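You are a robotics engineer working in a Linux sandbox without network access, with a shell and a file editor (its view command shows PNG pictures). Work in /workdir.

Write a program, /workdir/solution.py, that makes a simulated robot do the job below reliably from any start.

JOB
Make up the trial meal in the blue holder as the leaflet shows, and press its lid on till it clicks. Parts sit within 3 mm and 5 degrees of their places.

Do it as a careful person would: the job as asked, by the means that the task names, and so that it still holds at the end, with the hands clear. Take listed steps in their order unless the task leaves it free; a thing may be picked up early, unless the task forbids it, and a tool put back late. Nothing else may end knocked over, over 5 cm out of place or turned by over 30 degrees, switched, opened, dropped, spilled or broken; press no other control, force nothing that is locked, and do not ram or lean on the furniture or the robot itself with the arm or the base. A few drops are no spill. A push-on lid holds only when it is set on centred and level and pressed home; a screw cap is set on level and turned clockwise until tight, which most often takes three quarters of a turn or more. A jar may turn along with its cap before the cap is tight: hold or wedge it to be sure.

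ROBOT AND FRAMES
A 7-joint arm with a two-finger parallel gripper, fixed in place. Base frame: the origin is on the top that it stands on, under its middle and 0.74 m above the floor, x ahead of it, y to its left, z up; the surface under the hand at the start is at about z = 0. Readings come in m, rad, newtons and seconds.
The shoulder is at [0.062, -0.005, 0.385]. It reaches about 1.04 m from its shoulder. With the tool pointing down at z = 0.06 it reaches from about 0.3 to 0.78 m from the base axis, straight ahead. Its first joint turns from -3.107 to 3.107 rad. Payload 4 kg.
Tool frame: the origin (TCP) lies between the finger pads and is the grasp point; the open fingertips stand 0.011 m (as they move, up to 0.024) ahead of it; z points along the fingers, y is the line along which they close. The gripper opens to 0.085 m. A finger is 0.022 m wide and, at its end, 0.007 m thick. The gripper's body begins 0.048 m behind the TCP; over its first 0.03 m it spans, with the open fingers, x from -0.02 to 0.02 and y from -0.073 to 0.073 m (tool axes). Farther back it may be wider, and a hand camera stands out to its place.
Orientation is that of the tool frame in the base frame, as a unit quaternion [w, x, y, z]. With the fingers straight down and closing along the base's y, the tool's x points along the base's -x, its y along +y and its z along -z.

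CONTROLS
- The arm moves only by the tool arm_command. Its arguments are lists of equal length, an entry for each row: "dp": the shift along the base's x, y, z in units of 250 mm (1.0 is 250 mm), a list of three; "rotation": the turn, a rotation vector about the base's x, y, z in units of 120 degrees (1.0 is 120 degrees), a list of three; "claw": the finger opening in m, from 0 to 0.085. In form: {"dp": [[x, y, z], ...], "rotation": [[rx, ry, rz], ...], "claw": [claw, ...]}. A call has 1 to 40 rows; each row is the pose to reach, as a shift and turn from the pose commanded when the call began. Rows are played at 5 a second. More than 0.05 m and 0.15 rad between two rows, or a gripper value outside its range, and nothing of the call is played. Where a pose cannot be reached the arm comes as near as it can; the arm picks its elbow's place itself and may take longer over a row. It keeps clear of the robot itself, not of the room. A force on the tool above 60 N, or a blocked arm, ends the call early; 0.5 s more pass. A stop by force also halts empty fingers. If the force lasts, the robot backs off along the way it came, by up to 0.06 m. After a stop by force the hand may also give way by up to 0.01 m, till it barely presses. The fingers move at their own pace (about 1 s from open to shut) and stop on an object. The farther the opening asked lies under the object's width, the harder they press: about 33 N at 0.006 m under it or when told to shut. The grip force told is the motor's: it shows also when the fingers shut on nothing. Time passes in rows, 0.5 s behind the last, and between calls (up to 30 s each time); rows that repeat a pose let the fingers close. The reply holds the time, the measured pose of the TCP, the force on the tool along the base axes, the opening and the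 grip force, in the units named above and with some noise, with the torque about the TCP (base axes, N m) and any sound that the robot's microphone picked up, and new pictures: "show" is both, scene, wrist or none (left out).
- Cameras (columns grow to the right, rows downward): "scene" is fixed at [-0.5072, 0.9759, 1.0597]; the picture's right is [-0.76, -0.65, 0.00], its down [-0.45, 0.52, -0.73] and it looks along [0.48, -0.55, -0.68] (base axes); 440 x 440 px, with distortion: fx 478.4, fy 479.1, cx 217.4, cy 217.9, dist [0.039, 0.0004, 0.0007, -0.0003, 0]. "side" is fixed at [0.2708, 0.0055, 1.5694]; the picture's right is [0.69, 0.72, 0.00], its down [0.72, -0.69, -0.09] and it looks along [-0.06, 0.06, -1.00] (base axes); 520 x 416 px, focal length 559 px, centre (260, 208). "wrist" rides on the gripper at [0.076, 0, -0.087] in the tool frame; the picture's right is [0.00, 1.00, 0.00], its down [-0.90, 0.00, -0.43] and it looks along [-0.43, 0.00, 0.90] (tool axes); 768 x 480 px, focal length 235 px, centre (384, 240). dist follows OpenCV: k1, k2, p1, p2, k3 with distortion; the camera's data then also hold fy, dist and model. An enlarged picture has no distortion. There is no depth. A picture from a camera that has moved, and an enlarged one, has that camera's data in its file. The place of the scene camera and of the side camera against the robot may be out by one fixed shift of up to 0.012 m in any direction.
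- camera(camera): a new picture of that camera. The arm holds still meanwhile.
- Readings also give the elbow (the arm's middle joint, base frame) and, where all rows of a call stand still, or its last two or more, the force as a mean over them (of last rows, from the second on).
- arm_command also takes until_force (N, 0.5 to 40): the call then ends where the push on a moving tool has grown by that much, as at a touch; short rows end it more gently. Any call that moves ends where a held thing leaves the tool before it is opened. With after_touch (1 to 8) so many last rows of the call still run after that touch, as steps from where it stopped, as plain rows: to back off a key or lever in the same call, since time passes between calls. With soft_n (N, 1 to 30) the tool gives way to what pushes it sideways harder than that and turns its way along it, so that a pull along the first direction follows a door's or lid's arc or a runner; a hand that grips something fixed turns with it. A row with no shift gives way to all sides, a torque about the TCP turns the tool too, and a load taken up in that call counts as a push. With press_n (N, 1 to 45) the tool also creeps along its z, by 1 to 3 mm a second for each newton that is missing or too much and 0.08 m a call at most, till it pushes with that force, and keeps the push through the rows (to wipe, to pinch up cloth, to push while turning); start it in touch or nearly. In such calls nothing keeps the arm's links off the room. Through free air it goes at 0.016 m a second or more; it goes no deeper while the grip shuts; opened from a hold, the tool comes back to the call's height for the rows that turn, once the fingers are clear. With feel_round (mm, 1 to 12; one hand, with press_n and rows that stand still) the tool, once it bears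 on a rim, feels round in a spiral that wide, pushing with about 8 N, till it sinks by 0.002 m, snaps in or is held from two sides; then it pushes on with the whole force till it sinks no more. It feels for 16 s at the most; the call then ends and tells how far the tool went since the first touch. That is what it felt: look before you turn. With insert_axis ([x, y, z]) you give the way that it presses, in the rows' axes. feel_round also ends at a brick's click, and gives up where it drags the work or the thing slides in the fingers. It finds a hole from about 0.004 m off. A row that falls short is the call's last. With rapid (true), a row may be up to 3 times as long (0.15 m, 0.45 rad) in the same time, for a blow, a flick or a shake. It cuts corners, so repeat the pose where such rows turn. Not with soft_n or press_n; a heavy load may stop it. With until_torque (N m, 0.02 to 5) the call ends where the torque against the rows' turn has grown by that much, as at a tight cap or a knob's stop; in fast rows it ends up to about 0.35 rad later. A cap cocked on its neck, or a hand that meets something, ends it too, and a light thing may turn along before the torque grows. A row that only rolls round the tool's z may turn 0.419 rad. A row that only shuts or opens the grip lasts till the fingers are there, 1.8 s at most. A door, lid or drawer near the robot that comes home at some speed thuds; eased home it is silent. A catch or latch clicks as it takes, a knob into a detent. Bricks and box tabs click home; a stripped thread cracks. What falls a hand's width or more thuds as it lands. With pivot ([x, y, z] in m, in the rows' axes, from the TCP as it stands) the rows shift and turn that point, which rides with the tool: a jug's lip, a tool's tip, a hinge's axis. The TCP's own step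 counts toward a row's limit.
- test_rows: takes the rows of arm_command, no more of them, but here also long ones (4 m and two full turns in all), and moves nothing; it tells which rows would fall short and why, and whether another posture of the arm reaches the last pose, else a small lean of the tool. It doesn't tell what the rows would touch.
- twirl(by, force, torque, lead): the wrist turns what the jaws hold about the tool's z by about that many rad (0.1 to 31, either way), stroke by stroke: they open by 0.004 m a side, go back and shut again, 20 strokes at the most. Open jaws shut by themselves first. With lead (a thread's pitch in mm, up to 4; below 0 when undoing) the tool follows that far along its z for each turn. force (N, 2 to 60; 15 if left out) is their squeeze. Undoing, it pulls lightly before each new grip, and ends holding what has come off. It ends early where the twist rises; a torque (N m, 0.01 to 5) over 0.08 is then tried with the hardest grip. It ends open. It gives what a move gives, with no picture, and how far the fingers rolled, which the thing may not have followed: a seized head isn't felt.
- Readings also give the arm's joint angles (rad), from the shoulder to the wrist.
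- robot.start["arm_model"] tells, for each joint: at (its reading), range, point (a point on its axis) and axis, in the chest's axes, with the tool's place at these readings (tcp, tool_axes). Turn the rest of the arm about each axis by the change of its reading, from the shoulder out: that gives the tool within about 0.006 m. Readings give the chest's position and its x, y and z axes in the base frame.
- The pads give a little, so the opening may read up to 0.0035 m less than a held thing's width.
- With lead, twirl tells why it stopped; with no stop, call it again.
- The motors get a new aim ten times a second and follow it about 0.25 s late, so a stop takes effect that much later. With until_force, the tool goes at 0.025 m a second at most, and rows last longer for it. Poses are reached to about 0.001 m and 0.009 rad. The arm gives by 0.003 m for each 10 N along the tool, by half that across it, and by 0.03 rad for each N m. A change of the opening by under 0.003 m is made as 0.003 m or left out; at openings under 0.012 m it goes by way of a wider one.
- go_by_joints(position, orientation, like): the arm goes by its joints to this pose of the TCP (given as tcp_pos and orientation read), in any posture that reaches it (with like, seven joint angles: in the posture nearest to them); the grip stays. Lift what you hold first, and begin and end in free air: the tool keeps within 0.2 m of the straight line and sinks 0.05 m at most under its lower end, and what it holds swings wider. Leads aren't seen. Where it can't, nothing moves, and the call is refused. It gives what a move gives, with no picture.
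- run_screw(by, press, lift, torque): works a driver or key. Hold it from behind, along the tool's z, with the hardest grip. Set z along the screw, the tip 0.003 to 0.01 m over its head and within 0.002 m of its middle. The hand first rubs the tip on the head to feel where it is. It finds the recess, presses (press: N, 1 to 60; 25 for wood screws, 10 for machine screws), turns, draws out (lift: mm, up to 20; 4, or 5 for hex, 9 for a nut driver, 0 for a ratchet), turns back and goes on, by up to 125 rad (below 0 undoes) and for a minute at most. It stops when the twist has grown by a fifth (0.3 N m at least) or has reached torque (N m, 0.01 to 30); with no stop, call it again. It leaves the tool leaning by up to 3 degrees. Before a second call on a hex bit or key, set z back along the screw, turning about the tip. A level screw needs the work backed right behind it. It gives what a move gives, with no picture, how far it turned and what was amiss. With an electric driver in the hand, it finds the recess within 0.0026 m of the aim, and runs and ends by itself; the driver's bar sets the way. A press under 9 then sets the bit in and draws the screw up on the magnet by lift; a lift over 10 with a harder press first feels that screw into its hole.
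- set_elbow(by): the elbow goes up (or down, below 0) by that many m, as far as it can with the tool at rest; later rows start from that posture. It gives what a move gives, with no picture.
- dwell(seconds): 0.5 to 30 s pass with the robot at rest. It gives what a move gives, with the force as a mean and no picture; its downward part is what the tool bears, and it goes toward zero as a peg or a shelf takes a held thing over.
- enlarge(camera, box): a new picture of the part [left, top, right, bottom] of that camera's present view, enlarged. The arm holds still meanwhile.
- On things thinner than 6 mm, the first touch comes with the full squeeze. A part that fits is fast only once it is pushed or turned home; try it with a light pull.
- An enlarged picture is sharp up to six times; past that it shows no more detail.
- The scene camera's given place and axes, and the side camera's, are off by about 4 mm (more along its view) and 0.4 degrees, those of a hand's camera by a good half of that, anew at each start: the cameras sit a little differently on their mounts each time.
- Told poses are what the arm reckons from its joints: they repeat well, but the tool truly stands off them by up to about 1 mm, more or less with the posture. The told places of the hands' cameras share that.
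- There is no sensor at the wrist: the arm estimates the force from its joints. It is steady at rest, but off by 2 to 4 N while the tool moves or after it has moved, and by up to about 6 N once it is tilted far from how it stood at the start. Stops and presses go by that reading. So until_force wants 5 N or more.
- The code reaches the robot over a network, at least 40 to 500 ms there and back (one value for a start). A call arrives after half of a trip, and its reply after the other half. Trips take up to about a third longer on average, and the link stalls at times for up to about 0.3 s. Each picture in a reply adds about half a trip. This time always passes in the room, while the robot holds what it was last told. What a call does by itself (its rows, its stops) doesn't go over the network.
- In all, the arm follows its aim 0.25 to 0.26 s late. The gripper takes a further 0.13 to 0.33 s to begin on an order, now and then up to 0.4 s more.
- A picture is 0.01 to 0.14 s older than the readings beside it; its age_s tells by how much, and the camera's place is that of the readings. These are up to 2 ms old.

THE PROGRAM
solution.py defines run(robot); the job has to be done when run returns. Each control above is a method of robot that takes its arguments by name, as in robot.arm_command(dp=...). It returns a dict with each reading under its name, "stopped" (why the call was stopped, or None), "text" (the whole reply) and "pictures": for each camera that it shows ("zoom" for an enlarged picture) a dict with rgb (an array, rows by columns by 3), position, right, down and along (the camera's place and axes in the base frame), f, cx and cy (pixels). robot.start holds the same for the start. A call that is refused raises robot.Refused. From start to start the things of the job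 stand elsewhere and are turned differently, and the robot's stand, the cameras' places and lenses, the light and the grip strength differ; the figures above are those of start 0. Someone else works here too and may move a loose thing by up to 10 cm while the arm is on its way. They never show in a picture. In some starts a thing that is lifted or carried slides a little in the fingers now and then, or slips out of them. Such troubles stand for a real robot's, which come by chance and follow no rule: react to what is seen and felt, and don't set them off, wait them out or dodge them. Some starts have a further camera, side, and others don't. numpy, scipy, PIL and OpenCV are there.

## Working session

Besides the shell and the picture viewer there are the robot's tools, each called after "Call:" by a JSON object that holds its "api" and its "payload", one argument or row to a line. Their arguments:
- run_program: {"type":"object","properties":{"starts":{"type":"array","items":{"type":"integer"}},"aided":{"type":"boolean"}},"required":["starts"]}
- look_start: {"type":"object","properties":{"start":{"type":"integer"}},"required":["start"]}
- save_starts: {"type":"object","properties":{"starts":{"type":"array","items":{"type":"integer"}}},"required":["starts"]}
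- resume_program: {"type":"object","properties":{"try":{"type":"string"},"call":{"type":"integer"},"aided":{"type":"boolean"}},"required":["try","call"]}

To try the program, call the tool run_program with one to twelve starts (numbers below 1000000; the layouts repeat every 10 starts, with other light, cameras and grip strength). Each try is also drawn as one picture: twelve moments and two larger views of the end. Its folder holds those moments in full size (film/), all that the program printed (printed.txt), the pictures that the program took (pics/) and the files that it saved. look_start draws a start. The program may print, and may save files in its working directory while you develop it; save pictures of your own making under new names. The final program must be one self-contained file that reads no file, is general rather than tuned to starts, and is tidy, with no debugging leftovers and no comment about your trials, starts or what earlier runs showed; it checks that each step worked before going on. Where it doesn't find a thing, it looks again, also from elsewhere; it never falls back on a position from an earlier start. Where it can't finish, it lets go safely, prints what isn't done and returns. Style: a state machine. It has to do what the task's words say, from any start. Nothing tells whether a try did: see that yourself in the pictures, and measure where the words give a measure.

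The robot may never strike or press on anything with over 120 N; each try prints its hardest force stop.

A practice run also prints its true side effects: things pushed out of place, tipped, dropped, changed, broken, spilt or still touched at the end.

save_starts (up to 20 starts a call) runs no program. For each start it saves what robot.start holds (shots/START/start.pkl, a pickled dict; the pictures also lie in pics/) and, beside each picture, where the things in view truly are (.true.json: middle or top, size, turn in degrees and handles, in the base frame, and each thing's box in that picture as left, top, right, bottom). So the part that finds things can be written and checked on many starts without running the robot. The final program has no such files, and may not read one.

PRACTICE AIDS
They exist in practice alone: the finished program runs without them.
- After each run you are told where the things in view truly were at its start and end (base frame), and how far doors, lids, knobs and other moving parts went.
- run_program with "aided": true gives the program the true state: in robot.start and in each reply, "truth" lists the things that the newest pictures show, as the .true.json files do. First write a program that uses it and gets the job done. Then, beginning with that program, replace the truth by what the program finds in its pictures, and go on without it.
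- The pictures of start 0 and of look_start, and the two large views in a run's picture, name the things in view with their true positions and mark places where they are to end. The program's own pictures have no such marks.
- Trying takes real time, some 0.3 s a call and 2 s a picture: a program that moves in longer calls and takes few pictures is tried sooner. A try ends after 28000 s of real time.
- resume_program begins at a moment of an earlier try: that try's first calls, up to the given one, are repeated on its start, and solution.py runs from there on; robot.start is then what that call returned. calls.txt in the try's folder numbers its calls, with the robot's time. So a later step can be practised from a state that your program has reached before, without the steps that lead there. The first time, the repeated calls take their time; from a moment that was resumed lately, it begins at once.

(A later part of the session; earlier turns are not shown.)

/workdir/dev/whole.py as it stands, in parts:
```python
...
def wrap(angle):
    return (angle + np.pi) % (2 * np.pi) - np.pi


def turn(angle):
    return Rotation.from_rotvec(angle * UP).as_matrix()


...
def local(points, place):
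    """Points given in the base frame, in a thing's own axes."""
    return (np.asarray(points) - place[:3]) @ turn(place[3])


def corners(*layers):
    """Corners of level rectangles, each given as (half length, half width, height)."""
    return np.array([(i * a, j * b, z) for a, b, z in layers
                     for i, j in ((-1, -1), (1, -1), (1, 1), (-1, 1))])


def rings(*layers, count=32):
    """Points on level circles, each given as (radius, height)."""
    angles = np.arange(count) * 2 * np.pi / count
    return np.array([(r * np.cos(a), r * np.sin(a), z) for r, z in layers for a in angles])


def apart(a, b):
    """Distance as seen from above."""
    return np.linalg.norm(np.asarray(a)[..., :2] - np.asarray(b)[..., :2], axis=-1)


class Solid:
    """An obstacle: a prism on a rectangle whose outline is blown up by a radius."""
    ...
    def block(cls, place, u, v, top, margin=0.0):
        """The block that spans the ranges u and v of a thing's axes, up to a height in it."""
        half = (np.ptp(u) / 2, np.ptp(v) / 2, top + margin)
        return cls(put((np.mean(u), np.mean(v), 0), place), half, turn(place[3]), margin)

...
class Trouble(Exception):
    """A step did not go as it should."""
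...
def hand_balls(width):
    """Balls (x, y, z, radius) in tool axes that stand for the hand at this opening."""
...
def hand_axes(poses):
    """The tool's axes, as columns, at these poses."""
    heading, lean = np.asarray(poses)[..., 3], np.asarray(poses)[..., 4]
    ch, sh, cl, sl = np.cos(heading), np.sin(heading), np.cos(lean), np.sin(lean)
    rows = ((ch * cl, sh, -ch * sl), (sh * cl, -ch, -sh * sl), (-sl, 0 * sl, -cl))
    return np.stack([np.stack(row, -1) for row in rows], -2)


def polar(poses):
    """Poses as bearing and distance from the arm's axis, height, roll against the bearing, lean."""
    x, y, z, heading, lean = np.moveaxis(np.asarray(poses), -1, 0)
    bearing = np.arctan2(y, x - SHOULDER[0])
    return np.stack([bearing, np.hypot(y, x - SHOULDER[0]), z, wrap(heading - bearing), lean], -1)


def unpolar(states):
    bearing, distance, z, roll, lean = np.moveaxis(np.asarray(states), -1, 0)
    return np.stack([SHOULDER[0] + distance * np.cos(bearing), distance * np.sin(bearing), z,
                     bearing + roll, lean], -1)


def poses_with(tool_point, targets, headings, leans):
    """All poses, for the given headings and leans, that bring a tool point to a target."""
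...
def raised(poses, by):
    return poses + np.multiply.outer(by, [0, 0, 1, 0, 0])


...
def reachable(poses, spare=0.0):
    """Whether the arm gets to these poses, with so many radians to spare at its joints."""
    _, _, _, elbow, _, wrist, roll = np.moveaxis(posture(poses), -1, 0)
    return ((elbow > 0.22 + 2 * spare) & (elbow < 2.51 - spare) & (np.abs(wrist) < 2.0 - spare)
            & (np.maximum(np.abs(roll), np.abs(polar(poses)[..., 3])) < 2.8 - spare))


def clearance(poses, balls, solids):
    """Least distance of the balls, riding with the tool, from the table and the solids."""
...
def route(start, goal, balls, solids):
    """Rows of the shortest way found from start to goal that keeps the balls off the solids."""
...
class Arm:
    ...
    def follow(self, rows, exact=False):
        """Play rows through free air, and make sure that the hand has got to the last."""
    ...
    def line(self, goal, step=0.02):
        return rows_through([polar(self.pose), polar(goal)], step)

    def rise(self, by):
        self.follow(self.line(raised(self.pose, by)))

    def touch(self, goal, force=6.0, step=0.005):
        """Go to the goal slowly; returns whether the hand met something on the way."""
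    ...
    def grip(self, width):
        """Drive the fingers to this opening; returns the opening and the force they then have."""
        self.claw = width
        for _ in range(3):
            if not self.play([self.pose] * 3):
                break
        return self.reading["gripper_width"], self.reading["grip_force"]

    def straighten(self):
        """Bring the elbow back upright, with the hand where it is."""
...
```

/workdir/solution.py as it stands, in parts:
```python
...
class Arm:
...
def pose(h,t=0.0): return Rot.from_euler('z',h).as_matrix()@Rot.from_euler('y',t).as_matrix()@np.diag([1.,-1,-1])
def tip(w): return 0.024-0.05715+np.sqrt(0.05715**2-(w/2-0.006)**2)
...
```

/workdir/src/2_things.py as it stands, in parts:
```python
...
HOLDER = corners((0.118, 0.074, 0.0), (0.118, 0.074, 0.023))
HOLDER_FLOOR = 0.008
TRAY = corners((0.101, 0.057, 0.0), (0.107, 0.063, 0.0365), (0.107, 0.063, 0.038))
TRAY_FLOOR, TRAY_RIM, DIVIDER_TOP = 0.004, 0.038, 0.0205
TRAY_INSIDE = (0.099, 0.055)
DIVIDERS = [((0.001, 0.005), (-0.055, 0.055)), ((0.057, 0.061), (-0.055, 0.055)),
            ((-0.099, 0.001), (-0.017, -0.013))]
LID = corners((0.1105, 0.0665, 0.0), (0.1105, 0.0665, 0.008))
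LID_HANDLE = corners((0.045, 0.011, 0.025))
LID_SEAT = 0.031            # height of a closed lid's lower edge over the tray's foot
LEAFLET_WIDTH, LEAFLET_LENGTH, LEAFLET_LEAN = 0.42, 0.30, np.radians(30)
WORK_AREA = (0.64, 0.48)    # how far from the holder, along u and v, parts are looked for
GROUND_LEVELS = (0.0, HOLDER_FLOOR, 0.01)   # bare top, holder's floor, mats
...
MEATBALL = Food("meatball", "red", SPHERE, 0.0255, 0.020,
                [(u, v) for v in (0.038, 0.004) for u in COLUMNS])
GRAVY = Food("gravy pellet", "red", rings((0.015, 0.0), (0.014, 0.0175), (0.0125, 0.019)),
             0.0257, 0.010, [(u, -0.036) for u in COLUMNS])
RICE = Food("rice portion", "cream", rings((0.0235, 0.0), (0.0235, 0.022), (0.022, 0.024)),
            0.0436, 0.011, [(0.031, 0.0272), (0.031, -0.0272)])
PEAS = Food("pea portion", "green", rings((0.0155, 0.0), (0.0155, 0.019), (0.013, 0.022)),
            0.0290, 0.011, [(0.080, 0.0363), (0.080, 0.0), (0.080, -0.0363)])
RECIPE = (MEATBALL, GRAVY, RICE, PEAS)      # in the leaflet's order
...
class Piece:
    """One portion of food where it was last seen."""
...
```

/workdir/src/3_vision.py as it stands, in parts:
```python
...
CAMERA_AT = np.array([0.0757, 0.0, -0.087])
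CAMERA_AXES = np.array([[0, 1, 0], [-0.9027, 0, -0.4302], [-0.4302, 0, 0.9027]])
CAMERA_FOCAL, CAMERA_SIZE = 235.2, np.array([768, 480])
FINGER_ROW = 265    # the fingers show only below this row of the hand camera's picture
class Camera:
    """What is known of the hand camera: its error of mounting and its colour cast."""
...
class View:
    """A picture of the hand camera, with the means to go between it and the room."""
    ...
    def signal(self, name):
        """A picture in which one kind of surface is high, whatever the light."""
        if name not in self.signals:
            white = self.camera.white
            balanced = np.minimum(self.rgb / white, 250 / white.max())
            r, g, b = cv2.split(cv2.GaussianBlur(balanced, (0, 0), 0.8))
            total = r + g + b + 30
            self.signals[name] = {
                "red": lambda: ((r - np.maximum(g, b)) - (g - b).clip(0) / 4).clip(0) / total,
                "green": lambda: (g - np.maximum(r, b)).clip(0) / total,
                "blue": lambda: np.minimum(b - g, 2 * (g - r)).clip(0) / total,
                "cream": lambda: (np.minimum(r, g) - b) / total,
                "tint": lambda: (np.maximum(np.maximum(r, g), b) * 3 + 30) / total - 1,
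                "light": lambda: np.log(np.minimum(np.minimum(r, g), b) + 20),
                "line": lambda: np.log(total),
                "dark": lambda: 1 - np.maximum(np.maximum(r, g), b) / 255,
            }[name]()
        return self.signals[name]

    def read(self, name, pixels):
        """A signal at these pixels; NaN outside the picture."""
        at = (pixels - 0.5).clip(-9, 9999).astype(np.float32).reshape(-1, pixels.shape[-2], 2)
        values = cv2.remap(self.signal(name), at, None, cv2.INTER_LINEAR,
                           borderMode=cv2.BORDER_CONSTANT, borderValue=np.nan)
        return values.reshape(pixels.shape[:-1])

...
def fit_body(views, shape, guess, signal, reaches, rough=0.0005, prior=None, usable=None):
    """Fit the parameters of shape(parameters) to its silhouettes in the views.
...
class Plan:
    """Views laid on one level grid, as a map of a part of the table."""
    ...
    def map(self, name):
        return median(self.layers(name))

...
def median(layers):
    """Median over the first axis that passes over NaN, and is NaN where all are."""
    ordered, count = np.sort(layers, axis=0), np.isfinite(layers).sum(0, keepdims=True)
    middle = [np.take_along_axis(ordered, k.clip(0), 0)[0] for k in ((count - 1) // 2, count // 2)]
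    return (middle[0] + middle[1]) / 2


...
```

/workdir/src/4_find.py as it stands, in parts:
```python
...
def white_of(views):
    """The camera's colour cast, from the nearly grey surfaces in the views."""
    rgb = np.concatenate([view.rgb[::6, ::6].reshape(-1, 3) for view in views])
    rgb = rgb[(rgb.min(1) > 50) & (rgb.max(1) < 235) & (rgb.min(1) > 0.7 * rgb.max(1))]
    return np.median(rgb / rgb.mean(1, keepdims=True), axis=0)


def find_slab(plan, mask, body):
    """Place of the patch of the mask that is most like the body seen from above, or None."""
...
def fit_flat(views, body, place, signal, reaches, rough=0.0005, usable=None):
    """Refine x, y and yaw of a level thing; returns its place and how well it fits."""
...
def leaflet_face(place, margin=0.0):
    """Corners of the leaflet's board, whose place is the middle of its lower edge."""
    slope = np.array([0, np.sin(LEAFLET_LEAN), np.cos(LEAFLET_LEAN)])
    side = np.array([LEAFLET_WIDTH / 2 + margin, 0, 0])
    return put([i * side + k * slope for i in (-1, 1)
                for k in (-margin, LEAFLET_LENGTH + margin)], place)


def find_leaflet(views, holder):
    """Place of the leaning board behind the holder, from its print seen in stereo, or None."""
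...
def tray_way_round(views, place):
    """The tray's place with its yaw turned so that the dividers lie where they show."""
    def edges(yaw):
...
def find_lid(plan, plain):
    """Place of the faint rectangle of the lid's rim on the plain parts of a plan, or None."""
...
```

View /workdir/start0/pics/000_side.png

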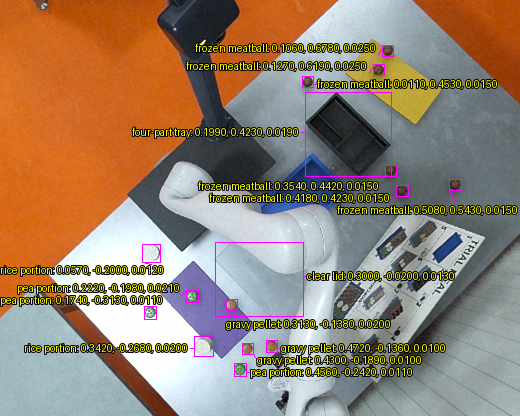

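```bash
cd /workdir/src; python3 - <<'E'
s=open('3_vision.py').read()
s=s.replace('''1 - np.maximum(np.maximum(r, g), b) / 255''','''1 - np.maximum(np.maximum(r, g), b).clip(45) / 255''')
s=s.replace('''"cream": lambda: (np.minimum(r, g) - b) / total,''','''"cream": lambda: 3 * ((np.minimum(r, g) - b) / total).clip(-0.01, 0.03),''')
open('3_vision.py','w').write(s)
s=open('2_things.py').read()
s=s.replace('''LID_HANDLE = corners((0.045, 0.011, 0.025))
''','''LID_RIM = corners((0.1098, 0.0658, 0.004))      # the middle of the band that its skirt shows as
LID_HANDLE, LID_PLATE, LID_TOP = (0.045, 0.011), 0.009, 0.025
''')
s+='''def walls(place, inside, outside, top, margin):
    (a, b), (c, d) = inside, outside
    spans = [((-c, -a), (-d, d)), ((a, c), (-d, d)), ((-c, c), (-d, -b)), ((-c, c), (b, d))]
    return [Solid.block(place, u, v, top, margin) for u, v in spans]


def holder_solids(place):
    return walls(place, (0.103, 0.059), HOLDER[:, :2].max(0), HOLDER[:, 2].max(), 0.002)


def tray_solids(place):
    return (walls(place, TRAY_INSIDE, TRAY[:, :2].max(0), TRAY_RIM, 0.002)
            + [Solid.block(place, u, v, DIVIDER_TOP, 0.002) for u, v in DIVIDERS]
            + [Solid(place[:3], (*TRAY_INSIDE, TRAY_FLOOR + 0.001), turn(place[3]))])


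def lid_solids(place):
    return [Solid(place[:3], (*LID[:, :2].max(0), LID_PLATE + 0.001), turn(place[3]), 0.002),
            Solid(place[:3], (*LID_HANDLE, LID_TOP + 0.002), turn(place[3]), 0.003)]


def leaflet_solids(place):
    axes = turn(place[3]) @ Rotation.from_rotvec([-LEAFLET_LEAN, 0, 0]).as_matrix()
    side = LEAFLET_WIDTH / 2
    board = Solid(place[:3] + axes @ [0, 0.003, LEAFLET_LENGTH / 2],
                  (side, 0.003, LEAFLET_LENGTH / 2 + 0.012), axes, 0.012)
    return [board, Solid.block(place, (-side, side), (0.0, 0.17), 0.006, 0.005)]


'''
open('2_things.py','w').write(s)
s=open('4_find.py').read()
s+='''def find_mats(plan):
    """The strongly coloured boards that parts lie on, as obstacles."""
    coloured = (plan.map("tint") > 0.25) & ~(plan.map("blue") > 0.06)
    coloured = cv2.morphologyEx(coloured.astype(np.uint8), cv2.MORPH_CLOSE, np.ones((3, 3)))
    wider_than_food = np.ones((round(0.04 / plan.cell),) * 2)
    count, labels, stats, _ = cv2.connectedComponentsWithStats(
        cv2.morphologyEx(coloured, cv2.MORPH_OPEN, wider_than_food))
    mats = []
    for label in range(1, count):
        (x, y), (a, b), degrees = cv2.minAreaRect(plan.points[labels == label][:, :2].astype(np.float32))
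        if 0.09 < min(a, b) and max(a, b) < 0.32:
            mats.append(Solid((x, y, 0), (a / 2, b / 2, GROUND_LEVELS[-1] + 0.001),
                              turn(np.radians(degrees)), 0.003))
    return mats


def find_pieces(plan):
    """The portions of food that show in a plan, the plainest first."""
    pieces = []
    for food in (MEATBALL, RICE, PEAS):
        if food is RICE:
            score = median(np.array([plan.spots(light, food.radius).clip(-0.05, 0.3) / 5
                                     + plan.spots(cream, food.radius).clip(-0.02)
                                     for light, cream in zip(plan.layers("light"), plan.layers("cream"))]))
        else:
            score = plan.spots(plan.map(food.colour), food.radius)
        score = cv2.GaussianBlur(np.nan_to_num(score), (0, 0), 0.002 / plan.cell)
        peaks = (score == ndimage.maximum_filter(score, round(1.5 * food.radius / plan.cell))) & (score > 0.025)
        for row, column in np.argwhere(peaks):
            pieces.append(Piece(food, plan.points[row, column] * [1, 1, 0], score[row, column]))
    return sorted(pieces, key=lambda piece: -piece.score)


def body_of(food, foot, tilt=(0, 0)):
    middle = UP * food.height / 2
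    return Rotation.from_rotvec([*tilt, 0]).apply(food.body - middle) + middle + foot


def fit_piece(views, food, foot, level=None, usable=None):
    """A portion fitted to its silhouettes, upright on a level or, with none given, lying freely."""
    reaches = (0.009, 0.004, 0.0025)
    if level is not None:
        values, fit = fit_body(views, lambda xy: food.body + np.r_[xy, level], foot[:2],
                               food.colour, reaches, usable=usable)
        return Piece(food, np.r_[values, level], fit)
    values, fit = fit_body(views, lambda v: body_of(food, v[:3], v[3:] * 50), np.r_[foot, 0, 0],
                           food.colour, reaches, prior=lambda v: v[3:] / 0.002, usable=usable)
    return Piece(food, values[:3], fit, tuple(values[3:] * 50 * (food is not MEATBALL)))


'''
open('4_find.py','w').write(s)
E
cat > 6_job.py <<'E'
# ------------------------------------------------------------------------------------ the job

HEADINGS = np.radians(np.arange(0, 360, 15))
LEANS = np.radians([0, 4, 8, 12, 16, 20, 25, -6, -12, -18, -24])
CARRY_HEIGHT = 0.058    # of the underside of what is carried
HOVER_HEIGHT = 0.07     # of the empty fingertips between things
SLOT_TOLERANCE = 0.0024
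BASE = np.zeros(4)


@dataclass
class Load:
    """What the hand holds: its points, and its place against the hand's position and heading."""
    body: np.ndarray
    place: np.ndarray
    lean: float

    @classmethod
    def taken(cls, body, place, pose):
        return cls(body, np.r_[local(place[:3], pose), wrap(place[3] - pose[3])], pose[4])

    def place_at(self, pose):
        return np.r_[put(self.place[:3], pose), pose[3] + self.place[3]]

    @property
    def foot(self):
        """The origin of its own axes, in tool axes."""
        return self.place[:3] @ hand_axes([0, 0, 0, 0, self.lean])

    def balls(self):
        points = put(self.body, self.place) @ hand_axes([0, 0, 0, 0, self.lean])
        points = points[::len(points) // 48 + 1]
        return np.c_[points, np.zeros(len(points))]


def outline_points(body):
    """The corners of a slab with further points along its level edges."""
    layers = body.reshape(-1, 4, 3)
    return np.concatenate([layers + k * (np.roll(layers, 1, 1) - layers)
                           for k in (0, 0.25, 0.5, 0.75)]).reshape(-1, 3)


def around(centre, half, height=0.012):
    return corners((half, half, -height), (half, half, height)) + centre


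class Job:
    """A state machine: each state is a method that returns the next one."""

    def __init__(self, robot):
        self.robot, self.arm, self.camera = robot, Arm(robot), Camera(robot.start)
        self.holder = self.leaflet = self.tray = self.lid = self.plan = None
        self.mats, self.loose, self.inside = [], [], []
        self.seated = self.closed = False
        self.piece = self.slot = self.load = None

    # ---- the room as it is known

    def solids(self, but=None):
        solids = ROBOT + self.mats + [p.solid() for p in self.loose + self.inside if p is not but]
        for place, solids_of in ((self.holder, holder_solids), (self.leaflet, leaflet_solids),
                                 (self.tray, tray_solids), (self.lid, lid_solids)):
            if place is not None and place is not but:
                solids = solids + solids_of(place)
        return solids

    def solids_near(self, point, but=None):
        return [solid for solid in self.solids(but)
                if solid.distance(point + np.outer([0, 0.15], UP)).min() < 0.15]

    def slots(self, food):
        frame = np.r_[(self.tray[:3] + self.holder[:3] + UP * HOLDER_FLOOR) / 2, self.tray[3]]
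        return [put((u, v, TRAY_FLOOR), frame) for u, v in food.slots]

    def is_placed(self, piece):
        return apart(self.slots(piece.food), piece.foot).min() < SLOT_TOLERANCE

    def free_spots(self, near, radius):
        """Bare places on the table for a thing of this radius, the nearest first."""
        plain = plain_table(self.plan).astype(np.uint8)
        room = cv2.distanceTransform(plain, cv2.DIST_L2, 5) * self.plan.cell
        spots = self.plan.points[::8, ::8][room[::8, ::8] > radius + 0.015] * [1, 1, 0]
        for solid in self.solids(self.piece):
            spots = spots[solid.distance(spots + UP * 0.008) > radius + 0.025]
        spots = spots[np.abs(apart(spots, SHOULDER) - 0.43) < 0.15]
        return spots[np.argsort(apart(spots, near))]

    # ---- moving and looking

    def balls(self):
        balls = hand_balls(self.arm.reading["gripper_width"])
        return balls if self.load is None else np.r_[balls, self.load.balls()]

    def move(self, goal, exact=False):
        self.arm.follow(route(self.arm.pose, goal, self.balls(), self.solids()), exact)

    def picture(self, points):
        """An enlarged picture of the hand camera that holds these points."""
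        pixels = camera_pixels(self.arm.pose, points)
        low, high = pixels.min(0).clip(0, CAMERA_SIZE - 24), pixels.max(0).clip(24, CAMERA_SIZE)
        return self.enlarged([*low, *high])

    def enlarged(self, box):
        reply = self.robot.enlarge(camera="wrist", box=[int(edge) for edge in box])
        return View(reply["pictures"]["zoom"], self.camera)

    def look(self, points, eye, headings=None):
        """Bring the camera as near to eye as it gets with the points in sight; take a picture."""
        now = self.arm.pose
        shifts = np.r_[[0 * UP], rings((0.03, 0), (0.07, 0), (0.13, 0), count=8)]
        eyes = eye + shifts + np.multiply.outer([0, 0.04, 0.09, 0.16], UP)[:, None]
        poses = poses_with(CAMERA_AT, eyes, HEADINGS[::2] if headings is None else headings, LEANS)
        poses = poses[reachable(poses, 0.08)]
        pixels = camera_pixels(poses, points)
        poses = poses[((pixels > 6) & (pixels < (CAMERA_SIZE[0] - 6, FINGER_ROW))).all((1, 2))]
        eyes = poses[:, :3] + hand_axes(poses) @ CAMERA_AT
        rolls = polar(poses)[:, 3]
        cost = (np.linalg.norm((eyes - eye) * [1, 1, 0.5], axis=1) * 30 + np.abs(poses[:, 4])
                + 0.4 * np.abs(rolls) + 0.3 * np.abs(rolls - polar(now)[3]))
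        solids, screens = self.solids(), ROBOT + leaflet_solids(self.leaflet)[:1]
        for k in np.argsort(cost)[:400]:
            sight = np.linspace(points.mean(0), eyes[k], 12)[2:]
            if min(screen.distance(sight).min() for screen in screens) > 0.012 \
                    and clearance(poses[k], self.balls(), solids) > 0.012:
                self.move(poses[k])
                return self.picture(points)
        raise Trouble("no place to look from")

    def blinds(self):
        foot = rings((0.07, 0.1), (0.07, 0.3), count=8) + SHOULDER * [1, 1, 0]
        return [STAND, foot, leaflet_face(self.leaflet, 0.006)]

    def sweep(self):
        """Pictures of the whole table from high above it."""
        arm, views = self.arm, []
        if self.leaflet is None:
            arm.rise(0.42 - arm.at[2])
        for bearing, lean in ((60, -15), (25, -15), (-10, -15), (-45, -15), (-80, -15),
                              (-120, -8), (-85, 3), (-35, 3), (15, 3), (50, 3), (80, -3)):
            bearing, lean = np.radians([bearing, lean])
            eye = put((0.45, 0, 0.62), [SHOULDER[0], 0, 0, bearing])
            self.move(poses_with(CAMERA_AT, eye, [bearing], [lean])[0])
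            views.append(self.enlarged([172, 0, 596, FINGER_ROW]))
        return views

    # ---- states: getting to know the table

    def survey(self):
        """Find everything on the table."""
        self.arm.grip(OPEN)
        views = self.sweep()
        if self.holder is None:
            self.camera.white = white_of(views)
            plan = Plan(views, np.array([0.25, 0, 0.018, 0]), (0.55, 0.7), 0.003)
            holder = find_slab(plan, plan.map("blue") > 0.06, HOLDER)
            if holder is None:
                raise Trouble("the holder is not in sight")
            holder[3] += np.pi * (local(SHOULDER, holder)[1] > 0)
            self.leaflet = find_leaflet(views, holder)
            if self.leaflet is None:
                raise Trouble("the leaflet is not in sight")
            self.calibrate(holder)

        def plan_at(height):
            return Plan(views, raised_place(self.holder, height), WORK_AREA, 0.0025, self.blinds())

        self.plan = plan_at(0.005)
        self.mats = find_mats(self.plan)
        plan = plan_at(0.024)
        self.loose = [self.named(piece, views) for piece in find_pieces(plan)]
        if not self.seated:
            self.tray = find_slab(plan, plan.map("dark") > 0.72, TRAY)
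        self.lid, _ = find_lid(self.plan, plain_table(self.plan))
        return self.inspect if self.seated else self.decide

    def named(self, piece, views):
        if piece.food is MEATBALL and local(piece.foot, self.holder)[0] > 0:
            piece.food = GRAVY
        return piece

    def calibrate(self, holder):
        """Find the holder exactly, and with it how the camera sits on the hand."""
        bearing, distance = polar(np.r_[holder, 0])[:2]
        views = []
        for roll in (1.5, -1.5, 0.0):
            self.move(unpolar([bearing, max(distance, 0.24), 0.2, roll, 0]))
            views.append(self.picture(put(HOLDER * [1.15, 1.2, 1], holder)))

        def shape(values):
            self.camera.error = values[3:] * [1, 1, 1, 2, 2, 2]
            return put(HOLDER, [values[0], values[1], 0, values[2] * 10])

        values, fit = fit_body(views, shape, np.r_[holder[:2], holder[3] / 10, np.zeros(6)], "blue",
                               (0.018, 0.008, 0.003, 0.002), prior=lambda v: v[3:] / 0.0025)
        if fit < 0.5:
            self.camera.error = np.zeros(6)
            raise Trouble("the holder does not show clearly")
        self.holder = np.array([values[0], values[1], 0, values[2] * 10])
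        self.spot([v for v in views], self.holder[:3], 0.1)

    def decide(self):
        """Choose the next step, in the leaflet's order."""
        if abs(self.arm.reading["joint angles"][2]) > 0.9:
            self.move(unpolar([polar(np.r_[self.holder, 0])[0], 0.3, 0.3, 0, 0]))
            self.arm.straighten()
        self.piece = self.slot = None
        if not self.seated:
            for piece in self.loose:
                if (np.abs(local(piece.foot, self.holder)[:2]) < HOLDER[:, :2].max(0)).all():
                    self.piece = piece
                    return self.fetch_food
            return self.fetch_tray
        for food in RECIPE:
            for slot in self.slots(food):
                if not any(p.food is food and apart(p.foot, slot) < 0.012 for p in self.inside):
                    stock = [piece for piece in self.loose if piece.food is food]
                    if not stock:
                        raise Trouble(f"no {food.name} is in sight")
                    self.piece = max(stock, key=lambda p: min(p.score, 0.06) - apart(p.foot, slot) / 100)
                    self.slot = slot
                    return self.fetch_food
        return self.fetch_lid

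    def spot(self, views, centre, half):
        """Bring the list of loose food up to date round a place; returns what shows there."""
        plan = Plan(views, np.r_[centre[:2], 0.024, 0], (half + 0.035,) * 2, 0.0015)
        seen = [self.named(p, views) for p in find_pieces(plan) if apart(p.foot, centre) < half]
        self.loose = [p for p in self.loose if apart(p.foot, centre) > half - 0.01
                      and all(apart(p.foot, q.foot) > 0.02 for q in seen)] + seen
        return seen

    # ---- states: the tray

    def measure_flat(self, body, place, signal, shifts, reaches, rough):
        points = put(body * [1.2, 1.3, 1], place)
        views = [self.look(points, put((u, v, 0.27), place)) for u, v in shifts]
        return views, fit_flat(views, body, place, signal, reaches, rough)

    def plan_flat(self, body, place, grip, yaws, goals, width):
        """Grasp pose, at one of the yaws to the thing, from which it also gets to a goal."""
        grasps = poses_with((0, 0, tip(width)), put(grip, place), place[3] + np.array(yaws), LEANS)
        best = (np.inf, None)
        solids, balls = self.solids(place), hand_balls(width + 0.02)
        for grasp, goal in itertools.product(grasps, goals):
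            load = Load.taken(body, place, grasp)
            release = poses_with(load.foot, goal[:3], [goal[3] - load.place[3]], [load.lean])[0]
            poses = np.array([grasp, release, raised(grasp, 0.06), raised(release, 0.04)])
            cost = np.abs(polar(poses[:2])[:, 3]).sum() + 3 * abs(grasp[4] - 0.05) \
                + 3 * (~reachable(poses, 0.12)).sum()
            if cost < best[0] and reachable(poses).all() and clearance(poses, balls, solids).min() > 0:
                best = (cost, grasp)
        if best[1] is None:
            raise Trouble("no way to take it")
        return best[1]

    def take_flat(self, body, place, grasp, width):
        arm = self.arm
        arm.claw = width + 0.024
        self.move(raised(grasp, HOVER_HEIGHT - 0.012), exact=True)
        if arm.touch(grasp, 7):
            raise Trouble("the fingers met something on their way down")
        opening, force = arm.grip(0.0)
        if abs(opening - width) > 0.003:
            raise Trouble("the fingers did not shut on it")
        self.load = Load.taken(outline_points(body), place, arm.pose)

    def fetch_tray(self):
        if self.tray is None:
            raise Trouble("the tray is not in sight")
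        views, (tray, fit) = self.measure_flat(TRAY, self.tray, "dark", [(0, 0)], (0.015, 0.006, 0.002), 0.0005)
        if fit < 0.7:
            raise Trouble("the tray is not where it was")
        self.tray, _ = tray_way_round(views, tray)
        goal = raised_place(self.holder, HOLDER_FLOOR)
        grasp = self.plan_flat(TRAY, self.tray, (0.003, 0.003, 0.009), (np.pi / 2, -np.pi / 2), [goal], 0.004)
        self.take_flat(TRAY, self.tray, grasp, 0.004)
        self.tray = None
        return self.seat_tray

    def seat_tray(self):
        arm, load = self.arm, self.load
        goal = raised_place(self.holder, HOLDER_FLOOR)
        self.picture(put(TRAY, load.place_at(arm.pose)))
        arm.rise(0.05)
        release = poses_with(load.foot, goal[:3], [goal[3] - load.place[3]], [load.lean])[0]
        self.move(raised(release, 0.035), exact=True)
        self.picture(put(TRAY, load.place_at(arm.pose)))
        arm.touch(raised(release, -0.004), 6)
        self.let_go(0.02, 0.07)
        self.tray, self.seated = goal, True
        return self.inspect

    def let_go(self, width, height):
        self.arm.grip(width)
        self.load = None
        self.arm.rise(max(0.012, height + tip(width) - self.arm.at[2]))

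    def inspect(self):
        """Look at the tray in the holder and at what lies in it."""
        views, (tray, fit) = self.measure_flat(TRAY, self.tray, "dark", [(0, 0)], (0.005, 0.002), 0.0005)
        if fit < 0.5:
            raise Trouble("the tray is not seated")
        self.tray = tray
        floor = tray[2] + TRAY_FLOOR
        plan = Plan(views, raised_place(tray, 0.022), (0.14, 0.1), 0.001)
        self.inside = []
        for piece in find_pieces(plan):
            u, v, _ = local(piece.foot, tray)
            if abs(u) < TRAY_INSIDE[0] and abs(v) < TRAY_INSIDE[1]:
                food = GRAVY if piece.food is MEATBALL and v < -0.015 else piece.food
                self.inside.append(fit_piece(views, food, piece.foot, floor))
        self.loose = [p for p in self.loose if (np.abs(local(p.foot, tray)[:2]) > TRAY_INSIDE).any()]
        return self.decide

    # ---- states: the food

    def releases(self, load, spot, width, drops):
        """Poses that let the load go over a spot, with what speaks against each."""
        lowest = load.body[:, 2].min()
        poses = poses_with(load.foot, spot + np.outer(drops - lowest, UP), HEADINGS, [load.lean])
        poses = poses[reachable(poses) & reachable(raised(poses, 0.03))]
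        if len(poses):
            poses = poses[clearance(poses, hand_balls(width), self.solids_near(spot, self.piece)) > 0]
        return poses, (100 * poses[:, 2] + 0.6 * np.abs(polar(poses)[:, 3])
                       + 2 * ~reachable(poses, 0.1))

    def plan_grasp(self, piece, spot):
        """The best way to take a piece so that it can be let go over the spot: pose and opening."""
        food, best = piece.food, (np.inf, None, None)
        solids, now = self.solids_near(piece.foot, piece), self.arm.pose
        headings = HEADINGS
        if np.hypot(*piece.tilt) > 0.12:
            headings = np.arctan2(*piece.tilt[::-1]) + np.add.outer([-1.57, 1.57], [-0.2, 0, 0.2]).ravel()
        width = 2 * food.radius
        for lean in LEANS:
            tips = piece.foot + np.outer(food.height - food.bite + np.array([0, 0.0015, 0.003]), UP)
            grasps = poses_with((0, 0, tip(width)), tips, headings, [lean])
            grasps = grasps[reachable(grasps) & reachable(raised(grasps, 0.06))]
            if len(grasps) == 0 or 3 * abs(lean) > best[0]:
                continue
            load = Load.taken(food.body, np.r_[piece.foot, 0], grasps[0])
            against = self.releases(load, spot, width + 0.005, np.array([0.034]))[1]
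            if len(against) == 0:
                continue
            for play in (0.016, 0.007):
                room = clearance(grasps, np.r_[hand_balls(width), hand_balls(width + play)], solids)
                cost = (3 * abs(lean) + (against.min() - 100 * (spot[2] + 0.034)) + (play < 0.01) * 2
                        + 200 * (0.005 - room).clip(0) + 500 * (grasps[:, 2] - grasps[:, 2].min())
                        + 0.5 * np.abs(polar(grasps)[:, 3]) + 2 * ~reachable(grasps, 0.1)
                        + 0.3 * np.abs(wrap(polar(grasps)[:, 3] - polar(now)[3])))
                cost[room < 0] = np.inf
                if cost.min() < best[0]:
                    best = (cost.min(), grasps[cost.argmin()], width + play)
        if best[1] is None:
            raise Trouble(f"no room for the fingers at a {food.name}")
        return best[1:]

    def target(self):
        if self.slot is not None and np.hypot(*self.piece.tilt) < 0.12:
            return self.slot
        self.slot = None
        return self.free_spots(self.piece.foot, self.piece.food.radius)[0]

    def fetch_food(self):
        """Look at the chosen piece from two places, and take it."""
        arm, piece, food = self.arm, self.piece, self.piece.food
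        grasp, arm.claw = self.plan_grasp(piece, self.target())
        first = self.look(around(piece.middle, 0.045), piece.foot + UP * 0.2, grasp[3:4])
        seen = [p for p in self.spot([first], piece.foot, 0.06) if p.food.colour == food.colour]
        if not seen:
            raise Trouble(f"a {food.name} is not where it was")
        piece = self.piece = min(seen, key=lambda p: apart(p.foot, piece.foot))
        piece.food = food
        piece.foot = fit_piece([first], food, piece.foot, 0.005).foot
        for _ in range(3):
            grasp, arm.claw = self.plan_grasp(piece, self.target())
            hover = raised(grasp, HOVER_HEIGHT + tip(arm.claw) - grasp[2])
            self.move(hover)
            views = [first, self.picture(around(piece.middle, food.radius + 0.012))]
            found = fit_piece(views, food, piece.foot)
            if found.score < 0.4:
                raise Trouble(f"a {food.name} does not show clearly")
            level = min(GROUND_LEVELS, key=lambda z: abs(z - found.foot[2]))
            if np.hypot(*found.tilt) < 0.12:
                found = fit_piece(views, food, found.foot, level)
            piece.foot, piece.tilt = found.foot, found.tilt
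            grasp, arm.claw = self.plan_grasp(piece, self.target())
            if np.abs(wrap(grasp[3:] - hover[3:])).max() < 0.3:
                break
        self.move(raised(grasp, food.bite + 0.006), exact=True) if False else arm.follow(arm.line(raised(grasp, food.bite + 0.012)), True)
        if arm.touch(grasp, 6):
            raise Trouble("the fingers met something on their way down")
        opening, force = arm.grip(food.hold)
        if force < 1.0:
            raise Trouble(f"the fingers did not shut on a {food.name}")
        self.loose.remove(piece)
        self.load = Load.taken(body_of(food, 0 * UP, piece.tilt), np.r_[piece.foot, 0], arm.pose)
        self.held = self.picture(around(piece.middle, food.radius + 0.008))
        return self.place_food

    def place_food(self):
        arm, load, food = self.arm, self.load, self.piece.food
        spot = self.target()
        if np.hypot(*self.piece.tilt) < 0.12:
            found = fit_piece([self.held], food, self.piece.foot, self.piece.foot[2])
            load.place[0] = local(found.foot, arm.pose)[0]
            load.place[1] = 0
        width = 2 * food.radius + 0.005
        poses, against = self.releases(load, spot, width, np.arange(0.0015, 0.04, 0.002))
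        if len(poses) == 0:
            raise Trouble("no room to let go")
        release = poses[against.argmin()]
        arm.rise(CARRY_HEIGHT - self.piece.foot[2])
        self.move(raised(release, CARRY_HEIGHT - load.place_at(release)[2]), exact=True)
        self.picture(around(load.place_at(arm.pose)[:3] + UP * food.height / 2, food.radius + 0.008))
        arm.touch(release, 6)
        arm.follow([arm.pose], True)
        self.let_go(width, HOVER_HEIGHT)
        if self.slot is None:
            self.loose.append(Piece(food, spot, 1.0))
            return self.decide
        return self.inspect

    # ---- states: the lid

    def fetch_lid(self):
        if self.lid is None:
            raise Trouble("the lid is not in sight")
        views, (lid, fit) = self.measure_flat(LID_RIM, self.lid, "line", [(0.06, 0), (-0.06, 0)], (0.012, 0.006), 0.0008)
        if fit < 0.5:
            raise Trouble("the lid is not where it was")
        self.lid = lid
        goals = [raised_place(self.tray, LID_SEAT) + [0, 0, 0, yaw] for yaw in (0, np.pi)]
        grasp = self.plan_flat(LID, lid, (0, 0, 0.0125), (0, np.pi), goals, 0.022)
        self.take_flat(LID, lid, grasp, 0.022)
        self.lid = None
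        return self.press_lid

    def press_lid(self):
        arm, load = self.arm, self.load
        self.picture(put(LID, load.place_at(arm.pose)))
        arm.rise(0.06)
        goal = raised_place(self.tray, LID_SEAT)
        releases = poses_with(load.foot, goal[:3], goal[3] - load.place[3] + np.array([0, np.pi]), [load.lean])
        release = releases[(np.abs(polar(releases)[:, 3]) + 9 * ~reachable(releases)).argmin()]
        self.move(raised(release, 0.02), exact=True)
        self.picture(put(LID, load.place_at(arm.pose)))
        arm.touch(raised(release, -0.004), 6)
        arm.touch(raised(release, -0.012), 20, 0.002)
        self.closed = "snap" in arm.reading.get("heard", "")
        self.let_go(0.045, 0.12)
        self.lid = goal
        self.measure_flat(LID_RIM, self.lid, "line", [(0, 0)], (0.006,), 0.0008)
        return None

    def recover(self):
        self.arm.rise(0.04)
        self.arm.grip(OPEN)
        self.load = None
        return self.survey


def raised_place(place, by):
    return place + [0, 0, by, 0]


def plain_table(plan):
    return (plan.map("tint") < 0.15) & (plan.map("dark") < 0.8)


def camera_pixels(poses, points):
    """Where the points show in the hand camera's whole picture at these poses."""
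    ahead = ((points - poses[..., None, :3]) @ hand_axes(poses) - CAMERA_AT) @ CAMERA_AXES.T
    return CAMERA_SIZE / 2 + CAMERA_FOCAL * ahead[..., :2] / ahead[..., 2:].clip(1e-3)


def run(robot):
    job = Job(robot)
    state, troubles = job.survey, 0
    while state is not None and troubles < 4:
        try:
            state = state()
        except Trouble as trouble:
            print(f"{state.__name__}: {trouble}")
            state, troubles = job.recover, troubles + 1
E
cat > /workdir/dev/hooks.py <<'E'


# ======================= development hooks (not part of the final program) =======================
import pickle as _pk, sys as _sys, traceback as _tb, json as _json, os as _os, time as _time
np.set_printoptions(precision=4, suppress=True, linewidth=200)
_LOG = open('log.txt', 'w', buffering=1)
_S = dict(n=0, state='', t=0.0, job=None, truth=None)
def log(*a): print(f"{_S['t']:6.1f}", *a, file=_LOG)
class _Spy:
    def __init__(s, r): s.r = r; s.start = r.start; s.Refused = r.Refused; s.calls = 0
    def __getattr__(s, name):
        f = getattr(s.r, name)
        def call(**kw):
            s.calls += 1
            try: o = f(**kw)
            except s.Refused as e:
                log('REFUSED', name, e); raise
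            _S['t'] = o.get('time_s', _S['t'])
            if 'truth' in o: _S['truth'] = o['truth']
            if name in ('arm_command', 'go_by_joints'):
                extra = {k: v for k, v in kw.items() if k not in ('dp', 'rotation', 'claw', 'like', 'position', 'orientation')}
                log(f'  #{s.calls}', name[:3], len(kw.get('dp', [])), extra or '', o['tcp_pos'], 'w', o['gripper_width'], o['grip_force'], 'F', o['wrist_force'], 'q', np.round(o['joint angles'], 2).tolist(), o['stopped'] or '', o.get('heard', ''), 'REACH' if 'out of reach' in o['text'] else '')
            for cam, p in o.get('pictures', {}).items():
                j = _S['job']; n = f"p{s.calls:04d}_{_S['state']}"
                cv2.imwrite(n + '.png', p['rgb'][..., ::-1], [cv2.IMWRITE_PNG_COMPRESSION, 1])
                _pk.dump(dict(pic={k: v for k, v in p.items() if k != 'rgb'}, truth=o.get('truth'), shift=j.camera.shift, error=j.camera.error.copy(), white=j.camera.white, pose=j.arm.pose, width=j.arm.reading['gripper_width'],
                              food=j.piece.food.name if j.piece else None, foot=j.piece.foot.copy() if j.piece else None, slot=j.slot, load=None if j.load is None else j.load.place.copy(), holder=j.holder, tray=j.tray, lid=j.lid, leaflet=j.leaflet, t=_S['t']), open(n + '.pkl', 'wb'))
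                log(f'  #{s.calls} PIC', n)
            return o
        return call
def _near(name, p):
    T = [t for t in (_S['truth'] or []) if name in t['name']]
    if not T: return 'no truth'
    t = min(T, key=lambda t: apart(t['centre'], p))
    return f"err {np.round((np.array(p[:2]) - t['centre'][:2]) * 1000, 1)} z {t['foot_top_z'][0]} tilt {t['tilt']} yaw {t['yaw']}"
def _wrap(name):
    f = getattr(Job, name)
    def state(self):
        _S['state'], _S['job'] = name, self; log('STATE', name, (self.piece.food.name, self.piece.foot) if self.piece else ''); c0 = _time.process_time()
        try: return f(self)
        except Trouble as e:
            log('TROUBLE', name, e); raise
        finally:
            if name == 'survey':
                log(' holder', self.holder, 'err', self.camera.error, 'leaflet', self.leaflet, 'tray', self.tray, 'lid', self.lid, 'mats', [(m.centre, np.round(m.half, 3)) for m in self.mats])
                for p in self.loose: log('   ', p.food.name, p.foot, round(float(p.score), 3), _near(p.food.name, p.foot))
            if name == 'inspect':
                log(' tray', self.tray, _near('tray', self.tray))
                log(' inside', [(p.food.name[:4], np.round((local(p.foot, self.tray)[:2] - min(p.food.slots, key=lambda s: apart(s, local(p.foot, self.tray)))) * 1000, 1).tolist(), round(float(p.score), 2)) for p in self.inside])
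            if name == 'fetch_food' and self.piece: log(' piece', self.piece.foot, np.round(self.piece.tilt, 2), _near(self.piece.food.name, self.piece.foot))
            log(' cpu', round(_time.process_time() - c0, 1))
    state.__name__ = name
    setattr(Job, name, state)
for _n in STATES_FOR_LOG:
    if hasattr(Job, _n): _wrap(_n)
_run = run
def run(robot):
    try: _run(_Spy(robot))
    except Exception:
        log(_tb.format_exc()); print(_tb.format_exc()[-900:])
E
cat > /workdir/dev/build.sh <<'E'
#!/bin/bash
# dev build (with hooks) or final build
cd /workdir
if [ "$1" = final ]; then cat src/[0-9]*.py > solution.py; else
{ cat src/[0-9]*.py; echo; echo "STATES_FOR_LOG='survey decide fetch_tray seat_tray inspect fetch_food place_food fetch_lid press_lid recover nudge check_lid put_aside finish give_up find_holder calibrate search centre_tray'.split() if False else [n for n in 'survey fetch_tray seat_tray inspect fetch_food place_food fetch_lid press_lid recover nudge check_lid put_aside finish give_up find_holder search centre_tray'.split()]"; cat dev/hooks.py; } > solution.py; fi
python3 -m py_compile solution.py && wc -l solution.py
E
chmod +x /workdir/dev/build.sh; /workdir/dev/build.sh
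```

```text
1336 solution.py
```

Call:
{"api": "run_program", "payload": {
  "starts": [30],
  "aided": true
}}

```text
start 30: the program ran to its end; ended at 223 s after 126 calls; force stops 0; side effects: none; picture: runs/013_start30/film.png
truly, at the start (base frame, m): four-part tray middle [0.199, 0.423, 0.019], turned 1.0 degrees; frozen meatball middle [0.106, 0.678, 0.025], turned 57.0 degrees; frozen meatball middle [0.127, 0.619, 0.025], turned 115.0 degrees; frozen meatball middle [0.354, 0.442, 0.015], turned -57.0 degrees; frozen meatball middle [0.418, 0.423, 0.015], turned 11.0 degrees; frozen meatball middle [0.011, 0.453, 0.015], turned 4.0 degrees; frozen meatball middle [0.509, 0.543, 0.015], turned -48.0 degrees; gravy pellet middle [0.472, -0.136, 0.01], turned -159.0 degrees; gravy pellet middle [0.43, -0.189, 0.01], turned 180.0 degrees; gravy pellet middle [0.313, -0.138, 0.02], turned 14.0 degrees; rice portion middle [0.341, -0.268, 0.02], turned -29.0 degrees; rice portion middle [0.057, -0.2, 0.012], turned -4.0 degrees; pea portion middle [0.173, -0.313, 0.011], turned 148.0 degrees; pea portion middle [0.455, -0.242, 0.011], turned -39.0 degrees; pea portion middle [0.222, -0.198, 0.021], turned 121.0 degrees; clear lid middle [0.3, -0.02, 0.013], turned 0.0 degrees
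truly, at the end (base frame, m): four-part tray middle [0.241, 0.2, 0.027], turned -90.0 degrees; frozen meatball middle [0.106, 0.678, 0.025], turned 57.0 degrees; frozen meatball middle [0.127, 0.619, 0.025], turned 115.0 degrees; frozen meatball middle [0.354, 0.442, 0.015], turned -57.0 degrees; frozen meatball middle [0.418, 0.423, 0.015], turned 11.0 degrees; frozen meatball middle [0.011, 0.453, 0.015], turned 4.0 degrees; frozen meatball middle [0.509, 0.543, 0.015], turned -48.0 degrees; gravy pellet middle [0.472, -0.136, 0.01], turned -159.0 degrees; gravy pellet middle [0.43, -0.189, 0.01], turned 180.0 degrees; gravy pellet middle [0.313, -0.138, 0.02], turned 14.0 degrees; rice portion middle [0.341, -0.268, 0.02], turned -29.0 degrees; rice portion middle [0.057, -0.2, 0.012], turned -4.0 degrees; pea portion middle [0.173, -0.313, 0.011], turned 148.0 degrees; pea portion middle [0.455, -0.242, 0.011], turned -39.0 degrees; pea portion middle [0.222, -0.198, 0.021], turned 121.0 degrees; clear lid middle [0.3, -0.02, 0.013], turned 0.0 degrees
fetch_food: no room for the fingers at a meatball
fetch_food: no room for the fingers at a meatball
fetch_food: no room for the fingers at a meatball
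fetch_food: no room for the fingers at a meatball
```

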